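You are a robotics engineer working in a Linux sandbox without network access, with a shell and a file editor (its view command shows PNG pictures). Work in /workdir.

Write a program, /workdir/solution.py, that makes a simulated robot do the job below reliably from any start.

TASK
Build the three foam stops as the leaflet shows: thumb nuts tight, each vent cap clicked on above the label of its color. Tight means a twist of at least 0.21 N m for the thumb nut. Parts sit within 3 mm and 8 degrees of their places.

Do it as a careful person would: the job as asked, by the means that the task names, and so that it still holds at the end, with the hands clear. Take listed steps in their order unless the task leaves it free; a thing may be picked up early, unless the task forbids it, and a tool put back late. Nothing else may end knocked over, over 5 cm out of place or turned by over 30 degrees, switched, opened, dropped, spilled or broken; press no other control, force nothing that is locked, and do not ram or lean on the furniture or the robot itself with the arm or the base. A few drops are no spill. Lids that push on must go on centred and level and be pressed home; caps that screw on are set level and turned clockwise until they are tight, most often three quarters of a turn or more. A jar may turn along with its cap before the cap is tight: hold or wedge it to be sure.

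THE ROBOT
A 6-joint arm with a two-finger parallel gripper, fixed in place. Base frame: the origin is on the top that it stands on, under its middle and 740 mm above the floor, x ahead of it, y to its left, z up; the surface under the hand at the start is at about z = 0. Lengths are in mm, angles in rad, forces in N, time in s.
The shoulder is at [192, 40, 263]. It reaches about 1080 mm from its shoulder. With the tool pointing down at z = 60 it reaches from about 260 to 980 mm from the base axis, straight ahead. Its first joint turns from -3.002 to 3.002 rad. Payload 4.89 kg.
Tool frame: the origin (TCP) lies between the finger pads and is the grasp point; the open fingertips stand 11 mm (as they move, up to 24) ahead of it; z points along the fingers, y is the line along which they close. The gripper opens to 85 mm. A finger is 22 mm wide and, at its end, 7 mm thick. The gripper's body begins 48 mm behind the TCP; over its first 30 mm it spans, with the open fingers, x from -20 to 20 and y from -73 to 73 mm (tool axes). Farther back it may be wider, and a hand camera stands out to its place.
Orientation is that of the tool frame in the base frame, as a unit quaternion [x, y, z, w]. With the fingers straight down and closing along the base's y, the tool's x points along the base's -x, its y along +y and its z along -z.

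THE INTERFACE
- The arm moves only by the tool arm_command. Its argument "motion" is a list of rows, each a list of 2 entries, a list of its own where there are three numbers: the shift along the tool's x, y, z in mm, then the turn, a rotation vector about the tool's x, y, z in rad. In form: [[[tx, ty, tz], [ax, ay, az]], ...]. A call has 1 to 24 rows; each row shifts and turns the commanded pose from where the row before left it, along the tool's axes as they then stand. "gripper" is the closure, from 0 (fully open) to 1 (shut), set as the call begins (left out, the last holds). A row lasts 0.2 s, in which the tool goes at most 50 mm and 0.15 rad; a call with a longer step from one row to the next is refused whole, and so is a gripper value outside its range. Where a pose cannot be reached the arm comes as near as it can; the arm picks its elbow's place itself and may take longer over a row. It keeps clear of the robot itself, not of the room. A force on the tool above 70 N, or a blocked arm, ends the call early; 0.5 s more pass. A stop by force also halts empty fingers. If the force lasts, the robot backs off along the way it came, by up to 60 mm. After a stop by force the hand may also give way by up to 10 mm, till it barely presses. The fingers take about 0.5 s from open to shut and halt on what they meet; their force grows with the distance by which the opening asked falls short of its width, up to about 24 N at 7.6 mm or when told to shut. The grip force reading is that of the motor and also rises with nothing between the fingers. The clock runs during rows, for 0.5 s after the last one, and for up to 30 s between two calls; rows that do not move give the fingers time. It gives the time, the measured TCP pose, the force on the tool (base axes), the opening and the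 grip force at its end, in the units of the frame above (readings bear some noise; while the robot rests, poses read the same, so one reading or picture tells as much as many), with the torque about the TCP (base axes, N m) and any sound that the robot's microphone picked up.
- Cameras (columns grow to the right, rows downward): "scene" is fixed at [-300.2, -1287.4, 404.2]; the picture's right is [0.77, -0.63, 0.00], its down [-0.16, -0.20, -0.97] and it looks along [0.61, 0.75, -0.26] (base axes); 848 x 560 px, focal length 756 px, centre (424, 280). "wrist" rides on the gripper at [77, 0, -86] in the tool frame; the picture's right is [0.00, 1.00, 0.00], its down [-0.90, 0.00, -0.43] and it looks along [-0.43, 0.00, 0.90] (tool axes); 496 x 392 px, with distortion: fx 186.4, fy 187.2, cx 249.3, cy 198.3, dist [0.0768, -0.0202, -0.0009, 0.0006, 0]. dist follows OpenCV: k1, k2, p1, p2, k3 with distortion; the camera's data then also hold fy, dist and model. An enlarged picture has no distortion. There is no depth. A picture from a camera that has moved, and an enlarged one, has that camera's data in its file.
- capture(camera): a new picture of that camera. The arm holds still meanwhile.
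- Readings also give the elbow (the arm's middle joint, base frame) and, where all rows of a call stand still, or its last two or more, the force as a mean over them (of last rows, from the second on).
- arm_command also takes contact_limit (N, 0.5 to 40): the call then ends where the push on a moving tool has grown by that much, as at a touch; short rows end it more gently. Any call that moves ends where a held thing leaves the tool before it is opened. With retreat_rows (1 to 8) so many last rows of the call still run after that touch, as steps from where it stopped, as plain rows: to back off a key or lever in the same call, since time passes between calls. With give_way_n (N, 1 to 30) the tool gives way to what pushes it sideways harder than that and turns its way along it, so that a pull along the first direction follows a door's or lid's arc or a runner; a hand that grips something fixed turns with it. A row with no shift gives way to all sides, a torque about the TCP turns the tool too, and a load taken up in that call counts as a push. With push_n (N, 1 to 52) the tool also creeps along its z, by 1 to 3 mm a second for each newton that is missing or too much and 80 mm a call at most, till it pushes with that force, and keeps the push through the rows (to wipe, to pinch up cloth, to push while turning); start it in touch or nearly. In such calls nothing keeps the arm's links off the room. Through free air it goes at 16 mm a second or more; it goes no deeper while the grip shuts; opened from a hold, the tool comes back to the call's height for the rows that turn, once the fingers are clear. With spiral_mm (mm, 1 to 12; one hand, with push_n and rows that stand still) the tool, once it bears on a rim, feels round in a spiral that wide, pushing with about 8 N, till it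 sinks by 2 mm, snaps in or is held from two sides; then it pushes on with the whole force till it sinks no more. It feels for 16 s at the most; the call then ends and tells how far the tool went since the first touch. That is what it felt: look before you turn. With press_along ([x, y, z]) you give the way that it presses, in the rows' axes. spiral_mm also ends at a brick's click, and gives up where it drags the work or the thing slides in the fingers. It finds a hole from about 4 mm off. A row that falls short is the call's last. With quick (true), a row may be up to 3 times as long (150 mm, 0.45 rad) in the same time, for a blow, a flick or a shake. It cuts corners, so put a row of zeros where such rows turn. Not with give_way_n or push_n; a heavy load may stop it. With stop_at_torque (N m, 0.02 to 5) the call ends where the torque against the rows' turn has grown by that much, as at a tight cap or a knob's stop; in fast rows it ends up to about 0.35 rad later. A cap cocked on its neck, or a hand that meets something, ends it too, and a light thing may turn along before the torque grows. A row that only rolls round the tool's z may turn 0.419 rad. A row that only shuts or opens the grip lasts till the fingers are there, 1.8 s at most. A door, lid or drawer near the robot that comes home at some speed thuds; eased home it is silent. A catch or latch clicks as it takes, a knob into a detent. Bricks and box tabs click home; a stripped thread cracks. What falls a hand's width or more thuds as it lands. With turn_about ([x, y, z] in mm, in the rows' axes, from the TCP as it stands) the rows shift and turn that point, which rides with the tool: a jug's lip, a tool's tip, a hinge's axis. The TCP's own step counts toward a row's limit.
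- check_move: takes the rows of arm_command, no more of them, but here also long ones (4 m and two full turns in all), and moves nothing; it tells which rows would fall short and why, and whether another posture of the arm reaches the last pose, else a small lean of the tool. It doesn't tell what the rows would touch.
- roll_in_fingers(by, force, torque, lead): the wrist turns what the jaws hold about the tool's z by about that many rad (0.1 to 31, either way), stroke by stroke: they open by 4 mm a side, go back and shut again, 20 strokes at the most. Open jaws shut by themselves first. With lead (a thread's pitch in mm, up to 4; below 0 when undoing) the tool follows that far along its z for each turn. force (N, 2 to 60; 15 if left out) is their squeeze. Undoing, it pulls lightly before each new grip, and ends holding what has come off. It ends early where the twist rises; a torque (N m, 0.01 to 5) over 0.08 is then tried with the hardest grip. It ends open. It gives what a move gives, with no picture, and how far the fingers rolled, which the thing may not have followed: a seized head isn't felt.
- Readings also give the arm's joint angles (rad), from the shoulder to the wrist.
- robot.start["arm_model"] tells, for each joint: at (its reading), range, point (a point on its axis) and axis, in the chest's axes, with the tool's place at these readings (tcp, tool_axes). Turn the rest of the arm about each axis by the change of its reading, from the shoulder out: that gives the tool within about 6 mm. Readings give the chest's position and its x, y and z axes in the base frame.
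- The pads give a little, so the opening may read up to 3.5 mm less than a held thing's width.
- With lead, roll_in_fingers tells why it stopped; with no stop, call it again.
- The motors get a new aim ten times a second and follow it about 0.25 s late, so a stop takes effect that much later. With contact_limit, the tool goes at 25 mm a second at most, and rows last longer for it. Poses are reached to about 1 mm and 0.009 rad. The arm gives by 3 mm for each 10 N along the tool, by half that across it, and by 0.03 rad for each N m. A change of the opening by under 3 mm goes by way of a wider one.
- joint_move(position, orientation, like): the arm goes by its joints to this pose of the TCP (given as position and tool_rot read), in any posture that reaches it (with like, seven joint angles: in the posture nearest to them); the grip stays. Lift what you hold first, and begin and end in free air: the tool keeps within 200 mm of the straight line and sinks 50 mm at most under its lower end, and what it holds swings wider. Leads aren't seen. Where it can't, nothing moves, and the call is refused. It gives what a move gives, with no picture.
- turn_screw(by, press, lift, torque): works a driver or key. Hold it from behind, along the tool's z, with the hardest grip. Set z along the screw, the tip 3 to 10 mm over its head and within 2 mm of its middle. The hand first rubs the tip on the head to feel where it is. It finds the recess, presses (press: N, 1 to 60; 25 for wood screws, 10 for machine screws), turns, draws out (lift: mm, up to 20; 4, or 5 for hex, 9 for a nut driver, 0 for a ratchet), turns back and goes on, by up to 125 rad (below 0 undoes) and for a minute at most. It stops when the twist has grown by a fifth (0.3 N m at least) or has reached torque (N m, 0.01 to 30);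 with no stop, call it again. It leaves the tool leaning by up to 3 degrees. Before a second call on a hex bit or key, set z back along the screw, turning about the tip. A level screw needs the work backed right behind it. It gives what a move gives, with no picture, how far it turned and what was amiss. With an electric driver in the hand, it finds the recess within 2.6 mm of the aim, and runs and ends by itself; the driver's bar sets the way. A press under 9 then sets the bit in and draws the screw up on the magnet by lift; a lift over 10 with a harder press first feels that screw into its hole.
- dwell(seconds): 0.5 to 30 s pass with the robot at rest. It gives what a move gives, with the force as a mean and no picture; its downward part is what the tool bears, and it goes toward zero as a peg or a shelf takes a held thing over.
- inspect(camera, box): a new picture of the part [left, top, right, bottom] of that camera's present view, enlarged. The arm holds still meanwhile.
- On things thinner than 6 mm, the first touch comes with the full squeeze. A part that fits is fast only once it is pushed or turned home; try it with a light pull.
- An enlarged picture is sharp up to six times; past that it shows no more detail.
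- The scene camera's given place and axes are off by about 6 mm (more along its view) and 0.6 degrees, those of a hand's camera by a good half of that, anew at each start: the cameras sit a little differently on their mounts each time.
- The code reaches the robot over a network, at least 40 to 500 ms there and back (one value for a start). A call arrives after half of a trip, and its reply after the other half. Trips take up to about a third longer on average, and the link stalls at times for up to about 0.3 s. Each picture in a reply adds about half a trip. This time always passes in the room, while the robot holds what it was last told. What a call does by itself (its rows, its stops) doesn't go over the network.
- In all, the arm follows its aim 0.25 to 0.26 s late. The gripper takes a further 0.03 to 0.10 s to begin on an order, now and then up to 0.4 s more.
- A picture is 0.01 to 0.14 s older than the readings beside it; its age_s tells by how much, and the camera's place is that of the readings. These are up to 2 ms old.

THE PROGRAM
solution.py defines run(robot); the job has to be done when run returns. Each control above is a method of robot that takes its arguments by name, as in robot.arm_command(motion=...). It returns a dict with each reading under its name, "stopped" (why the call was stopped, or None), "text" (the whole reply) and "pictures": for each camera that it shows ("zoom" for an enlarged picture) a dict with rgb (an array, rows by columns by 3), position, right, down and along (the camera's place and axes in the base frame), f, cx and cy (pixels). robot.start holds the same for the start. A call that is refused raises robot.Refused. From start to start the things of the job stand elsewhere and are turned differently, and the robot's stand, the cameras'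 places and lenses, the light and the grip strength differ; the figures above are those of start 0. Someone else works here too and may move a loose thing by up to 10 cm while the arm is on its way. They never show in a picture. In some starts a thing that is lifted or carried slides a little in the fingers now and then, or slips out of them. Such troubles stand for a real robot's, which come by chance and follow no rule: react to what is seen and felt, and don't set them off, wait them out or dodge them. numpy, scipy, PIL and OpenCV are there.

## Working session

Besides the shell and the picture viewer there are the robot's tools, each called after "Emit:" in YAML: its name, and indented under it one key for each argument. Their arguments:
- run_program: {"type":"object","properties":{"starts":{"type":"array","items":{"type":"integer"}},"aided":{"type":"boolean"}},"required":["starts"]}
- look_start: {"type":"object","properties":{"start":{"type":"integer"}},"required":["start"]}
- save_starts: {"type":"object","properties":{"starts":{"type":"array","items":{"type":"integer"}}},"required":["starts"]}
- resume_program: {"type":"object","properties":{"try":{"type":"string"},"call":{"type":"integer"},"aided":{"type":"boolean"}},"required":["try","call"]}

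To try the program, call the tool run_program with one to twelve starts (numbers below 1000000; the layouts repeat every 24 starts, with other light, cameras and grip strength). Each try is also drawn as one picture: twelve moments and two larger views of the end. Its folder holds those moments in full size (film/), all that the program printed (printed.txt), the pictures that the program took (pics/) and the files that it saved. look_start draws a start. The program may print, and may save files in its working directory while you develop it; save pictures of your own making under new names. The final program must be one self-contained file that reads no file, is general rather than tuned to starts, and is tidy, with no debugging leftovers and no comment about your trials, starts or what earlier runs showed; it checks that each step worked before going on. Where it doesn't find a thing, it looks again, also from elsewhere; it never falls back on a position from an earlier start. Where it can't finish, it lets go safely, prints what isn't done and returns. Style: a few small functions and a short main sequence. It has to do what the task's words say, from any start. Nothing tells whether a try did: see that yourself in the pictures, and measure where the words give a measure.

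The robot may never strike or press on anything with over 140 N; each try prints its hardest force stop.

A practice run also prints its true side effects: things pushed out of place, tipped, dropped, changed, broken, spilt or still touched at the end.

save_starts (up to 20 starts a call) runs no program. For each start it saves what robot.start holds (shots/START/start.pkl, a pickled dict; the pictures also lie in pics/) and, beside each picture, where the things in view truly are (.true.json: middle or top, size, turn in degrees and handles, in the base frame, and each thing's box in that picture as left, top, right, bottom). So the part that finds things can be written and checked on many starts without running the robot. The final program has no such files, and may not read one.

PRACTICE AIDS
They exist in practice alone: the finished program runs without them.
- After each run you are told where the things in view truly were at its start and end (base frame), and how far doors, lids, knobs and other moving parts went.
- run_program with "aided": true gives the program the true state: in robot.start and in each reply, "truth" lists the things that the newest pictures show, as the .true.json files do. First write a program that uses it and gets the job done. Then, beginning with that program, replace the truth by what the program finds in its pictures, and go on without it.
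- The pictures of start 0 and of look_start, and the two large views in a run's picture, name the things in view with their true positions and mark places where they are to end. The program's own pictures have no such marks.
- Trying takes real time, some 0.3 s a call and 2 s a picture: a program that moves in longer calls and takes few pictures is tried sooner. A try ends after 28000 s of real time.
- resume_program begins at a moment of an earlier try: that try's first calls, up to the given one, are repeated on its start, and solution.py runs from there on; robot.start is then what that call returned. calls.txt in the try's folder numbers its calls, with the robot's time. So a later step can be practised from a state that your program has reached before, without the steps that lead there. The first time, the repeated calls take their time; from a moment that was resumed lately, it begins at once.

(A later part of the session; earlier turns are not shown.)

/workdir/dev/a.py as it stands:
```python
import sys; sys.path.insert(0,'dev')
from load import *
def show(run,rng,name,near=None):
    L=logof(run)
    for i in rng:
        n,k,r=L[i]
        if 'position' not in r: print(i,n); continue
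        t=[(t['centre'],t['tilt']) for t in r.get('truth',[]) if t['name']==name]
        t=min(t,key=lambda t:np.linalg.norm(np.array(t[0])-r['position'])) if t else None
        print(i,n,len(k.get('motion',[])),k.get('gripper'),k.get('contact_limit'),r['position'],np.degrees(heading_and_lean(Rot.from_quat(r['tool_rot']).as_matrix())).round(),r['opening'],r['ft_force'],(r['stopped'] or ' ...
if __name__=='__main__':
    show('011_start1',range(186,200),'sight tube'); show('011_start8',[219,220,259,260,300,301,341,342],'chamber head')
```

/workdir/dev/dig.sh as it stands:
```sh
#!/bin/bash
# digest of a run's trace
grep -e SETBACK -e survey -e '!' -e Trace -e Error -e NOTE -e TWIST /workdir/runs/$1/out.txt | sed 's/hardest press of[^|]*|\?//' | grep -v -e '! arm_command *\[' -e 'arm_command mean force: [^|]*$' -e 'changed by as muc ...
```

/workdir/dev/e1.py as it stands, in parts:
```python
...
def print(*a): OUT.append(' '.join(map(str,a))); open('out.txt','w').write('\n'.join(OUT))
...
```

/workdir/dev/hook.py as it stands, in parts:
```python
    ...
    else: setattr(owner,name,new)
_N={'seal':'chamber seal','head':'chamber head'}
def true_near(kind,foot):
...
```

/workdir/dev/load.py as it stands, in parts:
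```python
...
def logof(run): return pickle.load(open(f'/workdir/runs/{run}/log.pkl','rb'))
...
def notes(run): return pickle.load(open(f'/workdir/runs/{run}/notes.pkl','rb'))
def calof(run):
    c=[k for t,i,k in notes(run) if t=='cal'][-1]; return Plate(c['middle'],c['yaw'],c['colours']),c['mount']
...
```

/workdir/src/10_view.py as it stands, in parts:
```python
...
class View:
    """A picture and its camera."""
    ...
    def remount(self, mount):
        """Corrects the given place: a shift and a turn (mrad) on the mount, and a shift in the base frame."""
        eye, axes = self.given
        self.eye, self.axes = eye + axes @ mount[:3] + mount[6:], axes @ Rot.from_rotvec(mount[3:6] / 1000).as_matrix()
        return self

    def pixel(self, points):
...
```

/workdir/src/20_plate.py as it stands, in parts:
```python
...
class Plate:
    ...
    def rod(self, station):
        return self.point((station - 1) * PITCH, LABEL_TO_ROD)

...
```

```bash
cd /workdir && dev/dig.sh 019_start57 | grep -e NOTE -e survey | cut -c1-150 | head -24; python - <<'E'
import sys; sys.path.insert(0,'dev')
from load import *
run='019_start48'; L=logof(run); plate,mount=calof(run)
i=[i for t,i,k in notes(run) if t=='survey'][2]
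print([(t['centre'],t['tilt']) for t in L[i][2]['truth'] if 'head' in t['name']])
V=[View(r['pictures']['wrist']).remount(mount) for n,k,r in L[i-26:i+1] if n=='capture']
c=np.array([222,-500,20.]); tiles=[]
for v in V:
    p=v.pixel(c); im=cv2.getRectSubPix(v.rgb,(110,110),tuple(map(float,p))); tiles.append(cv2.resize(im,(220,220),interpolation=cv2.INTER_CUBIC)[...,::-1])
tiles+=[tiles[0]*0]*(12-len(tiles))
cv2.imwrite('dev/m1.png',np.vstack([np.hstack(tiles[:6]),np.hstack(tiles[6:12])]))
E
```

```text
[75 167s] survey 24 views 18 of 18 []
[102 257s] NOTE look_at_rod seal True [ 0.4 -0. 0. ] 0.83 true-est [0.4 0.6 0.3] tilt 0
[129 318s] NOTE look_at_rod seal True [0.6 0.4 0.1] 0.83 true-est [0.4 0.6 0.3] tilt 0
[159 388s] NOTE look_at_rod seal True [ 0.4 0.3 -0.1] 0.85 true-est [0.4 0.6 0.3] tilt 0
[182 434s] NOTE injected drop float [ 259.9 -320.5 230.6]
[212 511s] survey 12 views 14 of 14 [('float', [263.0, -294.0, 22.0], [0.0, 0.0, 1.0])]
[220 558s] NOTE posture float 3 [ 262.8 -293.8 22.3] [ 0. 0. 10.] 0.47 true-est [ 0.2 0.8 -0.3] tilt 0
[269 694s] survey 12 views 13 of 13 [('float', [263.0, -294.0, 22.0], [0.0, 0.0, 1.0])]
[277 736s] NOTE posture float 3 [ 262.8 -293.9 22.3] [ 0. 0. 10.] 0.48 true-est [ 0.2 0.9 -0.3] tilt 0
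[311 828s] survey 12 views 13 of 13 [('float', [263.0, -294.0, 22.0], [0.0, 0.0, 1.0])]
[320 873s] NOTE posture float 3 [ 262.9 -293.8 22.3] [ 0. 0. 10.] 0.48 true-est [ 0.1 0.8 -0.3] tilt 0
[361 955s] NOTE injected drop sight tube [ 303.7 -311.1 229.3]
[391 1031s] survey 12 views 11 of 11 [('sight tube', [412.0, -78.0, 23.0], [0.9, 0.4, 0.0]), ('red vent cap', [387.0, -54.0, 10.0], [-0.0, -0.0, -1.0]
[398 1084s] NOTE posture sight tube 3 [411.1 -77.7 23. ] [8.8 4.7 0. ] 0.89 true-est [-0.1 0.7 0. ] tilt 90
[398 1084s] NOTE right sight tube [411.1 -77.7 23. ] [8.8 4.7 0. ] [ 0. 0. 15.2] upright at -29.84 [-152. 60.] down -29.84
[407 1111s] NOTE letting go true-est [ 0.2 0.2 -0.6] tilt 180
[409 1114s] NOTE set down [ 431.6 -190.6 40.2] [-0. 0. 10.]
[417 1134s] NOTE posture sight tube 3 [ 430.5 -192.8 40. ] [-0. -0. 10.] 0.96 true-est [0.5 0.8 0. ] tilt 180
[461 1221s] NOTE injected drop head [ 286.4 -291.6 230.1]
[491 1297s] survey 12 views 9 of 9 [('head', [443.0, -252.0, 11.0], [-0.0, -0.0, -1.0]), ('red vent cap', [386.0, -56.0, 10.0], [0.0, 0.0, 1.0])]
[501 1354s] NOTE posture head 3 [ 442.9 -252. 11. ] [ -0. -0. -10.] 0.90 true-est [ 0.1 0. -0. ] tilt 180
[501 1354s] NOTE right head [ 442.9 -252. 11. ] [ -0. -0. -10.] [-3. 0. 14.5] upright at -131.30 [82. 49.] down -41.30
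[512 1389s] NOTE letting go true-est [-0.4 -0.3 -0.2] tilt 90
[514 1392s] NOTE set down [ 431.6 -190.6 25.5] [ 2.6 -9.7 0. ]
[([205.0, -402.0, 126.0], 0), ([218.0, -552.0, 23.0], 43), ([229.0, -454.0, 15.0], 0)]
```

View /workdir/dev/m1.png

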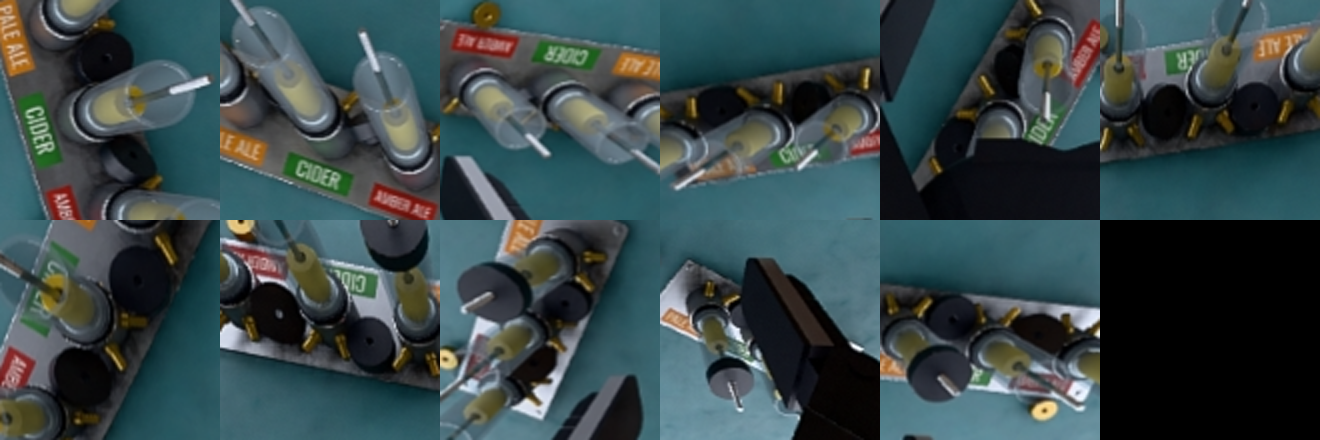

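```bash
cd /workdir && python - <<'E'
import sys; sys.path.insert(0,'dev')
from a import *
L=logof('019_start52')
print(calof('019_start52')[0].rod(0))
show('019_start52',[i for i in range(99,137) if L[i][1].get('contact_limit') or L[i][1].get('gripper')==1.0],'chamber seal')
# what does the mover move?
for run in ['018_start25','018_start28','019_start53','019_start30','019_start57']:
    L=logof(run); prev=None
    for i,(n,k,r) in enumerate(L):
        T=r.get('truth')
        if not T or 'position' not in r: continue
        if prev and len(T)==len(prev):
            for a,b in zip(prev,T):
                d=np.linalg.norm(np.subtract(a['centre'],b['centre']))
                if a['name']==b['name'] and 15<d<110 and abs(a['centre'][2]-b['centre'][2])<2 and b['centre'][2]<45 and a['tilt']==b['tilt'] and not any(np.linalg.norm(np.subtract(u['centre'],b['centre']))<3 for u in prev): print(run,i,a['name'],a['centre'],b['centre'],r['position'])
        prev=T
E
grep -A3 -e '== float 2' runs/019_start57/out.txt | cut -c1-140
```

```text
[ 499.9 -210.3    0.7]
102 arm_command 4 None 6 [494.6, -212.7, 56.2] [15. 40.] 85.1 [-0.2, 0.7, 0.0]  ([494.0, -200.0, 46.0], 31)
103 arm_command 1 1.0 None [492.3, -210.6, 58.3] [15. 40.] 55.4 [-7.9, 8.0, 8.3]  ([494.0, -199.0, 47.0], 35)
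109 arm_command 4 None 6 [499.7, -205.8, 56.2] [-75.  41.] 85.5 [0.3, 0.1, 0.1]  ([494.0, -199.0, 46.0], 32)
110 arm_command 1 1.0 None [499.2, -205.8, 56.5] [-76.  41.] 53.3 [-0.9, 0.1, 0.8]  ([495.0, -198.0, 49.0], 32)
128 arm_command 4 None 6 [495.7, -212.6, 56.8] [15. 40.] 85.3 [-0.7, -0.1, 0.1]  ([495.0, -199.0, 46.0], 33)
129 arm_command 1 1.0 None [494.1, -211.6, 60.2] [15. 40.] 50.6 [-7.3, 4.3, 10.0]  ([495.0, -198.0, 46.0], 33)
133 arm_command 4 None 6 [499.3, -216.4, 55.0] [75. 40.] 85.1 [0.2, -0.3, -0.3]  ([495.0, -198.0, 46.0], 33)
134 arm_command 1 1.0 None [498.4, -216.7, 55.5] [75. 40.] 53.1 [-2.7, -0.3, 0.5]  ([500.0, -210.0, 41.0], 0)
018_start25 213 chamber head [44.0, -649.0, 11.0] [24.0, -647.0, 11.0] [43.7, -649.9, 79.5]
018_start25 215 chamber head [24.0, -647.0, 11.0] [-49.0, -639.0, 11.0] [44.0, -649.7, 79.1]
018_start28 251 sight tube [326.0, -172.0, 40.0] [399.0, -160.0, 40.0] [322.6, -172.1, 138.8]
018_start28 528 chamber head [581.0, -574.0, 11.0] [604.0, -528.0, 11.0] [636.3, -398.4, 225.0]
019_start53 273 sight tube [261.0, -156.0, 40.0] [267.0, -96.0, 40.0] [261.6, -159.1, 140.6]
019_start30 181 sight tube [484.0, 70.0, 40.0] [467.0, 79.0, 40.0] [482.7, 69.9, 137.9]
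019_start30 183 sight tube [467.0, 79.0, 40.0] [417.0, 104.0, 40.0] [482.9, 69.5, 138.0]
019_start57 565 chamber head [569.0, -823.0, 26.0] [589.0, -891.0, 26.0] [271.6, -391.1, 229.7]
[234 593s] == float 2 [ 262.8 -293.8   22.3] [-98.   0.] [112.   0.] short 32.68
[238 613s]    fit [0.5 0.1 0. ] 0.28 true-est [-0.3  0.7 -0.3] tilt 0
[238 613s]    SETBACK pick it is not where it was
[269 694s] survey 12 views 13 of 13 [('float', [263.0, -294.0, 22.0], [0.0, 0.0, 1.0])]
--
[277 736s] == float 2 [ 262.8 -293.9   22.3] [-98.   0.] [112.   0.] short 32.68
[279 745s]    fit [ -3.3 -10.6   0. ] 0.24 true-est [ 3.5 11.5 -0.3] tilt 0
[279 745s]    SETBACK pick it is not where it was
[311 828s] survey 12 views 13 of 13 [('float', [263.0, -294.0, 22.0], [0.0, 0.0, 1.0])]
--
[320 873s] == float 2 [ 262.9 -293.8   22.3] [75.  0.] [112.   0.] short 32.68
[323 888s]    fit [0.  0.3 0. ] 0.57 true-est [ 0.1  0.5 -0.3] tilt 0
[329 897s]    held [ 0.4 -0.  -0.3] opening 27.90
[334 908s]    sink over 1.12 in hand true-est [ 0.4 -0.1 -0.3] tilt 0
```

```bash
cd /workdir && wc -l src/*.py && cat dev/build.sh
```

```text
   81 src/00_head.py
  204 src/05_arm.py
   80 src/10_view.py
   92 src/20_plate.py
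  185 src/30_parts.py
   92 src/40_eyes.py
  127 src/50_bench.py
  130 src/55_plan.py
  304 src/60_build.py
 1295 total
#!/bin/bash
cd /workdir
if [ -z "$1" ]; then cat src/*.py > solution.py; else (cat src/*.py dev/hook.py; echo "$2"; cat $1) > solution.py; fi
python -c "exec(open('/workdir/solution.py').read())" && wc -l solution.py
```

```bash
cd /workdir && cat src/00_head.py src/05_arm.py src/10_view.py src/20_plate.py
```

```text
"""Builds the three foam stops: seals, floats, sight tubes, heads, thumb nuts, vent caps.

The hand camera finds the plate by its labels, is calibrated on them, and finds the parts by their silhouettes.
Each part is then picked up and lowered onto its rod by feel. After a setback the robot looks again and goes on.

Lengths are in mm, angles in rad. A tool orientation is given by its heading (the side that the hand camera is on)
and its lean (which raises that side, so that a rod passes beside the palm).
"""
from contextlib import suppress
from dataclasses import dataclass, replace
from functools import cache, cached_property
from itertools import chain, permutations, product

import cv2
import numpy as np
from scipy import ndimage
from scipy.optimize import least_squares
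from scipy.spatial.distance import cdist
from scipy.spatial.transform import Rotation as Rot

UP = np.array([0.0, 0.0, 1.0])
STILL = [[0, 0, 0], [0, 0, 0]]

SHOULDER = np.array([60.0, 0.0, 263.0])
UPPER_ARM, FOREARM, SIDE_OFFSET, WRIST_LINK, TOOL_LENGTH = 425.0, 392.0, 134.0, 100.0, 242.0
LINK_RADII = (58, 48, 58, 50, 42)       # from the upper arm out
CAMERA, CAMERA_PITCH = np.array([77.0, 0.0, -86.0]), 0.445
STAND = (-140, 150, -215, 215, 105)     # the robot's own: from and to x, from and to y, top
POLE = np.array([-70.0, -155.0, 0.0])   # on that stand
CARRY_Z, CARRY_FOOT = 225.0, 195.0      # how high the empty hand and a part's foot travel
GAPE = 16.0                             # how much wider than a part the fingers open

PITCH, LABEL_SIZE, LABEL_Z, LABEL_TO_ROD = 98.0, (74.0, 26.0), 4.3, 47.0
LABEL_COLOURS = ("red", "green", "orange")
ROD_TOP, SPIGOT_TOP = 166.0, 50.0
CELL = 4                                # of the table's map
THREAD, NUT_TIPS = 1.0, 141.5           # the rod's pitch, the fingertips' height by a nut
TIGHT, FIRM = 0.21, 0.36                # the twist asked for, and one that leaves no doubt, in N m
ATTEMPTS, HOPELESS = 10, 150.0          # goes at one step; the cost beyond which a plan is no good


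class Setback(Exception):
    """A step went wrong in a way that another go may mend."""


class Unfinished(Exception):
    """The job can't be finished."""


def flat(angle):
    """The level direction at this angle."""
    return np.stack([np.cos(angle), np.sin(angle), np.zeros_like(angle)], -1)


def bearing_of(vector):
    return np.arctan2(vector[1], vector[0])


def wrap(angle):
    return (angle + np.pi) % (2 * np.pi) - np.pi


def unit(vectors):
    return vectors / np.linalg.norm(vectors, axis=-1, keepdims=True)


def gap(a, b):
    """The distance across the table."""
    return np.linalg.norm((a - b)[..., :2], axis=-1)


def at_z(point, z):
    return np.r_[point[:2], z]


def cost_of(choice):
    return choice[0]


def quality_of(fit):
    return fit[1]


# ---------------------------------------------------------------- the arm

def orientation(heading, lean):
    upright = np.column_stack([flat(heading), flat(heading - np.pi / 2), -UP])
    return upright @ Rot.from_rotvec([0, lean, 0]).as_matrix()


def heading_and_lean(axes):
    return np.arctan2(axes[0, 1], -axes[1, 1]), np.arctan2(axes[2, 0], -axes[2, 2])


def turn_between(axes, other):
    return Rot.from_matrix(axes.T @ other).as_rotvec()


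def closure(opening):
    return float(np.clip(1 - opening / 85, 0, 1))


def finger_reach(opening):
    """How far the fingertips stand ahead of the TCP."""
    return 24 - 54 * (1 - np.sqrt(1 - (max(opening / 2 - 5, 0) / 57) ** 2))


@cache
def hand_points(opening, spacing=12):
    """Points all over the fingers, their links, the palm, the camera and the box opposite, in the tool's frame."""
    pad, tip = opening / 2, finger_reach(opening)
    boxes = [(-11, 11, pad, pad + 7, tip - 22, tip), (-12, 12, pad, pad + 14, tip - 42, tip - 24),
             (-15, 15, pad, max(pad + 32, 50), tip - 70, tip - 44), (-20, 20, 0, 70, -110, -62),
             (-20, 20, 0, 25, -60, -48), (65, 101, 0, 15, -120, -84), (-57, -34, 0, 25, -130, -92)]
    half = np.array([point for box in boxes for point in product(
        *[np.linspace(a, b, int((b - a) / spacing) + 2) for a, b in zip(box[::2], box[1::2])])])
    return np.vstack([half, half * [1, -1, 1]])


def wrist_and_azimuth(tcp, axes):
    """The wrist's place from the shoulder, and the way that the arm points."""
    wrist = tcp - TOOL_LENGTH * axes[:, 2] - SHOULDER
    return wrist, bearing_of(wrist) - np.arcsin(SIDE_OFFSET / max(gap(wrist, 0), SIDE_OFFSET))


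def meets_itself(lines, hand):
    """Whether the links, given as rows of points from the base out, or the hand come too near the robot."""
    body, wrist = lines[:3].reshape(-1, 3), lines[-2:].reshape(-1, 3)
    return (np.any(gap(lines[2], POLE) < 72) or np.any(gap(lines[4:], POLE) < 87)
            or np.any(gap(lines[3], POLE) < np.interp(range(12), [0, 10], [72, 87]))
            or cdist(wrist, body).min() < 145 or cdist(hand, body).min() < 100)


def posture(tcp, axes):
    """How strained the arm is, and balls (x, y, z, radius) round its links; None if it can't take the pose."""
    wrist, azimuth = wrist_and_azimuth(tcp, axes)
    side = flat(azimuth + np.pi / 2)
    link = unit(np.cross(axes[:, 2], side))
    roll = np.arctan2(np.cross(axes[:, 0], link) @ axes[:, 2], -link @ axes[:, 0])
    knuckle = wrist - WRIST_LINK * link - SIDE_OFFSET * side
    span = np.linalg.norm(knuckle)
    if gap(wrist, 0) < SIDE_OFFSET + 50 or not 175 < span < UPPER_ARM + FOREARM - 2 or abs(roll) > 2.88 or azimuth < -2:
        return None
    along = (span ** 2 + UPPER_ARM ** 2 - FOREARM ** 2) / (2 * span)
    elbow = (along * knuckle + np.sqrt(UPPER_ARM ** 2 - along ** 2) * np.cross(knuckle, side)) / span
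    links = np.array([(-160 * UP, 0 * UP), (0 * UP, 190 * side), (138 * side, elbow + 138 * side), (elbow, knuckle),
                      (knuckle, knuckle + 40 * side), (knuckle + 130 * side, wrist), (wrist, wrist + 115 * axes[:, 2])])
    lines = SHOULDER + np.linspace(links[:, 0], links[:, 1], 12, axis=1)
    if meets_itself(lines, tcp + hand_points(85, 99) @ axes.T):
        return None
    strain = abs(roll) / 3 + max(span - 780, 0) / 10
    return strain, np.column_stack([lines[2:].reshape(-1, 3), np.repeat(LINK_RADII, 12)])


def clearance(points, radii, posts):
    """The least room between these balls and upright posts (x, y, radius, top)."""
    across = cdist(points[:, :2], posts[:, :2]) - posts[:, 2]
    above = points[:, 2:] - posts[:, 3]
    distance = np.maximum(np.maximum(across, above), 0.7 * (across + above))
    return (distance.min(1, initial=100) - radii).min(initial=100)


def route(start, goal, height, detour):
    """Poses that lead up to the height, round the base, and straight down; with a detour, at an easy distance."""
    stops, poses = [], []
    for tcp, axes in (start, goal):
        (wrist, azimuth), (heading, lean) = wrist_and_azimuth(tcp, axes), heading_and_lean(axes)
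        heading = azimuth + np.pi + wrap(heading - azimuth - np.pi)
        stops.append([bearing_of(wrist), gap(wrist, 0), max(tcp[2], height), heading, lean])
    if detour:
        stops[1:1] = [[max(bearing, -1.45), np.clip(radius, 450, 700), *rest] for bearing, radius, *rest in stops]
    for here, there in zip(stops, stops[1:]):
        sweep = np.abs(np.subtract(here, there)) @ [max(here[1], there[1]) / 60, 1 / 60, 1 / 60, 5, 5]
        for bearing, radius, z, heading, lean in np.linspace(here, there, int(sweep) + 2):
            axes = orientation(heading, lean)
            poses.append((at_z(SHOULDER + radius * flat(bearing) + TOOL_LENGTH * axes[:, 2], z), axes))
    return poses + [goal]


def rows_through(tcp, axes, poses):
    """The rows that lead from this pose through the others, each with the pose that it reaches."""
    for goal, goal_axes in poses:
        turn = turn_between(axes, goal_axes)
        count = int(max(np.linalg.norm(goal - tcp) / 48, np.linalg.norm(turn) / 0.145)) + 1
        shift, turn = (goal - tcp) / count, turn / count
        for _ in range(count):
            row = [(axes.T @ shift).tolist(), turn.tolist()]
            tcp, axes = tcp + shift, axes @ Rot.from_rotvec(turn).as_matrix()
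            yield row, tcp, axes


class Arm:
    """Moves the tool. Rows count from the commanded pose, so this keeps an estimate of it: the aim."""

    def __init__(self, robot):
        self.robot = robot
        self.tall = np.zeros((0, 4))    # the posts that routes must keep clear of
        self.snapped = False
        self.note(robot.start, fresh=True)

    def note(self, reply, fresh=False, feeling=False):
        """Takes in a reply; tells whether the call ran to its end. Only a call that feels its way may end early."""
        self.reply, self.opening = reply, reply["opening"]
        self.tcp, self.axes = np.array(reply["position"]), Rot.from_quat(reply["tool_rot"]).as_matrix()
        self.snapped |= any(line.startswith("heard") and "snap" in line for line in reply["text"].splitlines())
        stop = "a pose was out of reach" if "out of reach" in reply["text"] else reply["stopped"]
        if fresh or stop:
            self.aim, self.aim_axes, self.doubt = self.tcp, self.axes, 1.0
        trust = self.doubt / (self.doubt + 1)
        self.aim, self.doubt = self.aim + trust * (self.tcp - self.aim), trust
        self.aim_axes = self.aim_axes @ Rot.from_rotvec(0.25 * turn_between(self.aim_axes, self.axes)).as_matrix()
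        mishaps = ("left the tool", "its limit", "out of reach", "blocked")
        if stop and (not feeling or any(words in stop for words in mishaps)):
            raise Setback(stop.split(";")[0])
        return not stop

    def follow(self, poses, **options):
        """Goes through the poses; tells whether it got to the last one without a touch."""
        rows = list(rows_through(self.aim, self.aim_axes, poses))
        for first in range(0, len(rows), 24):
            batch = rows[first:first + 24]
            self.doubt += 0.03 + (np.linalg.norm(batch[-1][1] - self.aim) / 150) ** 2
            self.aim, self.aim_axes = batch[-1][1:]
            reply = self.robot.arm_command(motion=[row[0] for row in batch], **options)
            if not self.note(reply, feeling="contact_limit" in options):
                return False
        return True

    def line(self, goal, axes=None, **options):
        return self.follow([(goal, self.aim_axes if axes is None else axes)], **options)

    def lift(self, z):
        self.line(at_z(self.aim, max(self.aim[2], z)))

    def feel(self, goal, axes, force):
        """Goes toward the goal till a touch; tells whether there was none. A jerk of the arm can pass for a touch."""
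        before = np.inf
        while not self.line(goal, axes, contact_limit=force):
            left = np.linalg.norm(goal - self.tcp)
            if not 3 < left < before - 1.5:
                return False
            before = left
        return True

    def fits(self, tcp, axes):
        """Whether the robot can take this pose, clear of all tall things, also with a part in the hand."""
        _, balls = posture(tcp, axes) or (None, None)
        hand = tcp + np.vstack([hand_points(85, 99) @ axes.T, (CARRY_FOOT - CARRY_Z) * UP])
        return (balls is not None and clearance(hand, 10, self.tall) > 0
                and clearance(balls[:, :3], balls[:, 3], self.tall) > 0)

    def travel(self, goal, axes, height=CARRY_Z, **options):
        """Takes the first of a few routes that fits, or the one that fits best."""
        best = (np.inf, None)
        for rise, detour in product((0, 60, 110), (False, True)):
            poses = route((self.aim, self.aim_axes), (goal, axes), height + rise, detour)
            best = min(best, (sum(not self.fits(*pose) for pose in poses[:-1]), poses), key=cost_of)
            if best[0] == 0:
                break
        self.follow(best[1], **options)

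    def settle(self, goal, axes):
        """Corrects the pose till it reads close to the goal; tells whether nothing was in the way."""
        for _ in range(3):
            if gap(self.tcp, goal) > 0.5 or abs(self.tcp[2] - goal[2]) > 1:
                self.doubt += 0.3
                if not self.line(goal, axes, contact_limit=8):
                    return False
        return True

    def grip(self, opening):
        self.note(self.robot.arm_command(motion=[STILL], gripper=closure(opening)))

    def push(self, force, **options):
        """Presses straight down with this force; tells whether nothing gave way."""
        down = (self.axes.T @ -UP).tolist()
        reply = self.robot.arm_command(motion=[STILL] * 4, push_n=force, press_along=down, **options)
        return self.note(reply, fresh=True, feeling=True)

    def roll(self, angle, lead=0.0, **options):
        """Turns about the tool's z, going along it by the lead for each turn; tells whether it got to the end."""
        count = int(abs(angle) / 0.4) + 1
        row = [[0, 0, lead * angle / count / (2 * np.pi)], [0, 0, angle / count]]
        reply = self.robot.arm_command(motion=[row] * count, **options)
        return self.note(reply, fresh=True, feeling="stop_at_torque" in options)
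# ---------------------------------------------------------------- pictures

class View:
    """A picture and its camera."""

    def __init__(self, picture):
        self.rgb = picture["rgb"]
        self.size = np.array(self.rgb.shape[1::-1])
        self.focal = np.array([picture["f"], picture.get("fy", picture["f"])])
        self.middle = np.array([picture["cx"], picture["cy"]])
        self.dist = np.array(picture.get("dist", np.zeros(5)), float)
        axes = Rot.from_matrix(np.column_stack([picture[k] for k in ("right", "down", "along")])).as_matrix()
        self.eye, self.axes = self.given = np.array(picture["position"], float), axes

    def remount(self, mount):
        """Corrects the given place: a shift and a turn (mrad) on the mount, and a shift in the base frame."""
        eye, axes = self.given
        self.eye, self.axes = eye + axes @ mount[:3] + mount[6:], axes @ Rot.from_rotvec(mount[3:6] / 1000).as_matrix()
        return self

    def pixel(self, points):
        local = (points - self.eye) @ self.axes
        depth = np.maximum(local[..., 2], 1e-3)
        x, y = local[..., 0] / depth, local[..., 1] / depth
        k1, k2, p1, p2, _ = self.dist
        r2 = np.minimum(x * x + y * y, 3.5)
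        gain = 1 + k1 * r2 + k2 * r2 * r2
        bent = [x * gain + 2 * p1 * x * y + p2 * (r2 + 2 * x * x), y * gain + 2 * p2 * x * y + p1 * (r2 + 2 * y * y)]
        return np.stack(bent, -1) * self.focal + self.middle

    def read(self, image, points, outside=0.0):
        """The image's values where the points show."""
        columns, rows = np.moveaxis(self.pixel(points) - 0.5, -1, 0)
        return ndimage.map_coordinates(image.astype(np.float32), [rows, columns], order=1, cval=outside)

    def shows(self, points):
        """Which points are in the picture and not behind the open hand."""
        local = (points - self.eye) @ self.axes
        x, y = np.moveaxis(local[..., :2] / np.maximum(local[..., 2:], 1e-3), -1, 0)
        inside = np.all(abs(self.pixel(points) - self.size / 2) < self.size / 2 - 1, -1)
        return inside & ((y < 0.16) | ((abs(x) < 0.34) & (y < 0.7)))

    @cached_property
    def shades(self):
        """For each shade, an image that steps up by about one onto a thing of that shade."""
        rgb = cv2.GaussianBlur(self.rgb / np.float32(255), (0, 0), 0.6)
        hue, sat, val = cv2.split(cv2.cvtColor(rgb, cv2.COLOR_RGB2HSV))
        warmth = np.log((rgb[..., 0] + 0.02) / (rgb[..., 1] + 0.02))
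        strong, table = (sat > 0.5) & (val > 0.13), (sat > 0.27) & (val > 0.1) & (hue > 148) & (hue < 205)
        usual_sat, usual_val, usual_warmth = (np.median(image[table | ~table.any()]) for image in (sat, val, warmth))
        clear = (warmth < 0.08) & (val > 0.6 * usual_val) & ((sat < 0.3) | table)
        dark = 2 * np.log(usual_val / np.maximum(val, 0.04))
        grey = np.clip(2 - abs(warmth - 0.05) / 0.2, 0, 1.2)
        return {"table": (sat > 0.45 * usual_sat) & (val > 0.08) & (hue > 140) & (hue < 210),
                "red": strong & ((hue < 14) | (hue > 340)),
                "orange": strong & (hue >= 18) & (hue < 38) & (val > 0.3),
                "yellow": (strong | (val > 0.85)) & (hue >= 34) & (hue < 80),
                "brass": ((sat > 0.5) | (val > 0.85)) & (val > 0.06) & (hue >= 32) & (hue < 105),
                "dark": dark, "grey": grey * (val < 1.5 * usual_val), "metal": np.maximum(dark, grey),
                "paper": (sat < 0.25) & (val > 1.3 * usual_val),
                "wood": (sat > 0.45) & (hue > 12) & (hue < 38) & (val < 1.5 * usual_val),
                "green": (sat > 0.4) & (val > 0.13) & (hue > 85) & (hue < 145),
                "glass": np.maximum((warmth - usual_warmth) / 0.11, -0.5) * clear}


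def find_edges(view, image, points, outward, span):
    """Where the image falls most steeply within the span of each point, and by how much it falls there."""
    offsets = np.linspace(-span, span, 41)
    profiles = view.read(image, points[:, None] + outward[:, None] * offsets[:, None], np.nan)
    fall = np.nan_to_num(-ndimage.gaussian_filter1d(profiles, 1.5, axis=1, order=1))
    peak = fall.argmax(1)[:, None]
    weights = np.maximum(fall - 0.5 * fall.max(1, keepdims=True), 0) * (abs(np.arange(41) - peak) < 10) + 1e-12
    clear = (fall * (abs(offsets - offsets[peak]) < 1.6)).sum(1) * (abs(peak[:, 0] - 20) < 19)
    return points + outward * ((weights * offsets).sum(1) / weights.sum(1))[:, None], clear


def level_grid(middle, half, step, z):
    ticks = np.arange(-half, half + step / 2, step)
    x, y = np.meshgrid(middle[0] + ticks, middle[1] + ticks, indexing="ij")
    return np.stack([x, y, np.full_like(x, z)], -1)


# ---------------------------------------------------------------- the base plate

@dataclass
class Plate:
    middle: np.ndarray      # of the middle label
    yaw: float              # of the row; the rods stand to its left
    colours: tuple

    def point(self, along, across, z=0.0):
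        """A place by the plate's own axes; z counts from the table."""
        return self.middle + along * flat(self.yaw) + across * flat(self.yaw + np.pi / 2) + (z - LABEL_Z) * UP

    def rod(self, station):
        return self.point((station - 1) * PITCH, LABEL_TO_ROD)

    def covers(self, points):
        along, across = ((points - self.middle) @ flat(self.yaw + turn) for turn in (0, np.pi / 2))
        return (abs(along) < 160) & (across > -20) & (across < 98)

    def label_edges(self):
        """Points on the labels' edges and their outward directions."""
        length, width = LABEL_SIZE
        rim = [(t * length, s * width / 2, s * np.pi / 2) for s in (-1, 1) for t in np.linspace(-0.42, 0.42, 10)]
        rim += [(s * length / 2, t * width, np.arccos(s)) for s in (-1, 1) for t in np.linspace(-0.35, 0.35, 8)]
        along, across, angle = np.array([(a + k * PITCH, b, c) for k in (-1, 0, 1) for a, b, c in rim]).T
        return self.point(along[:, None], across[:, None], LABEL_Z), flat(self.yaw + angle)


def label_scores(maps, step):
    """For each order of the colours, how well a row of labels shows at each cell of these maps, along their x."""
    def cover(colour, along, across, length, width):
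        mean = cv2.blur(maps[colour], (int(width / step) | 1, int(length / step) | 1))
        return np.roll(mean, (-round(along / step), -round(across / step)), (0, 1))

    def label(colour, along):
        return np.clip(2 * cover(colour, along, 0, *LABEL_SIZE) - 2 * cover(colour, along, 0, 100, 70), 0, 1) ** 0.5

    labels = {(colour, k): label(colour, (k - 1) * PITCH) for colour in LABEL_COLOURS for k in range(3)}
    bare = cover("table", 0, -50, 280, 40) - cover("table", 0, 50, 280, 60)
    for order in permutations(LABEL_COLOURS):
        yield order, (sum(labels[colour, k] for k, colour in enumerate(order)) + bare) / 4


def spot_plate(views, middle, half, step):
    """The score, from 0 to 1, of the place where three labels in a row show best, and the plate there."""
    grid = level_grid(middle, half, step, LABEL_Z)
    maps = {c: np.max([view.read(view.shades[c], grid) for view in views], 0) for c in LABEL_COLOURS + ("table",)}
    size, best = len(grid), (-1.0, None)
    for degrees in np.arange(0, 360, step / 2):
        turn = cv2.getRotationMatrix2D((size / 2 - 0.5,) * 2, -degrees, 1)
        turned = {colour: cv2.warpAffine(image, turn, (size, size)) for colour, image in maps.items()}
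        for order, score in label_scores(turned, step):
            if score.max() > best[0]:
                along, across = (np.array(np.unravel_index(score.argmax(), score.shape)) - (size - 1) / 2) * step
                plate = Plate(grid.mean((0, 1)), np.radians(degrees), order)
                best = (score.max(), replace(plate, middle=plate.point(along, across, LABEL_Z)))
    return best


def camera_shift(views, tcps):
    """By how much the hand camera's given places are off from the tool's, in the base frame."""
    lever = np.vstack([np.hstack([view.given[1], np.eye(3)]) for view in views])
    offsets = np.ravel([tcp - view.given[0] for view, tcp in zip(views, tcps)])
    return np.linalg.lstsq(lever, offsets, rcond=None)[0][3:]


def edge_planes(view, plate, span):
    """Which of the labels' edge points show, and the planes through the eye that they lie in, in the camera's axes."""
    points, outward = plate.label_edges()
    found, fall = find_edges(view, np.ptp(view.rgb, axis=2), points, outward, span)
    return fall > 20, unit(np.cross(found - view.eye, np.cross(outward, UP))) @ view.axes


def calibrate(views, tcps, plate):
    """Fits the plate's place and the hand camera's mount to the labels' edges; also gives the share that fits."""
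    def model(x):
        for view in views:
            view.remount(np.r_[x[4:], shift])
        return Plate(x[:3], x[3] / 100, plate.colours)

    def misses(x):
        rim = model(x).label_edges()[0]
        return np.concatenate([(planes * ((rim - view.eye) @ view.axes)).sum(1)[clear]
                               for view, (clear, planes) in zip(views, edges)])

    shift, x = camera_shift(views, tcps), np.r_[plate.middle, plate.yaw * 100, np.zeros(6)]
    for span in (9, 7, 5, 3, 2.5):
        edges = [edge_planes(view, model(x), span) for view in views]
        x = least_squares(lambda x: np.r_[misses(x), x[4:] / 30], x, loss="cauchy", f_scale=span / 8).x
    return model(x), np.r_[x[4:], shift], np.sum(abs(misses(x)) < 0.6) / sum(len(clear) for clear, _ in edges)
```

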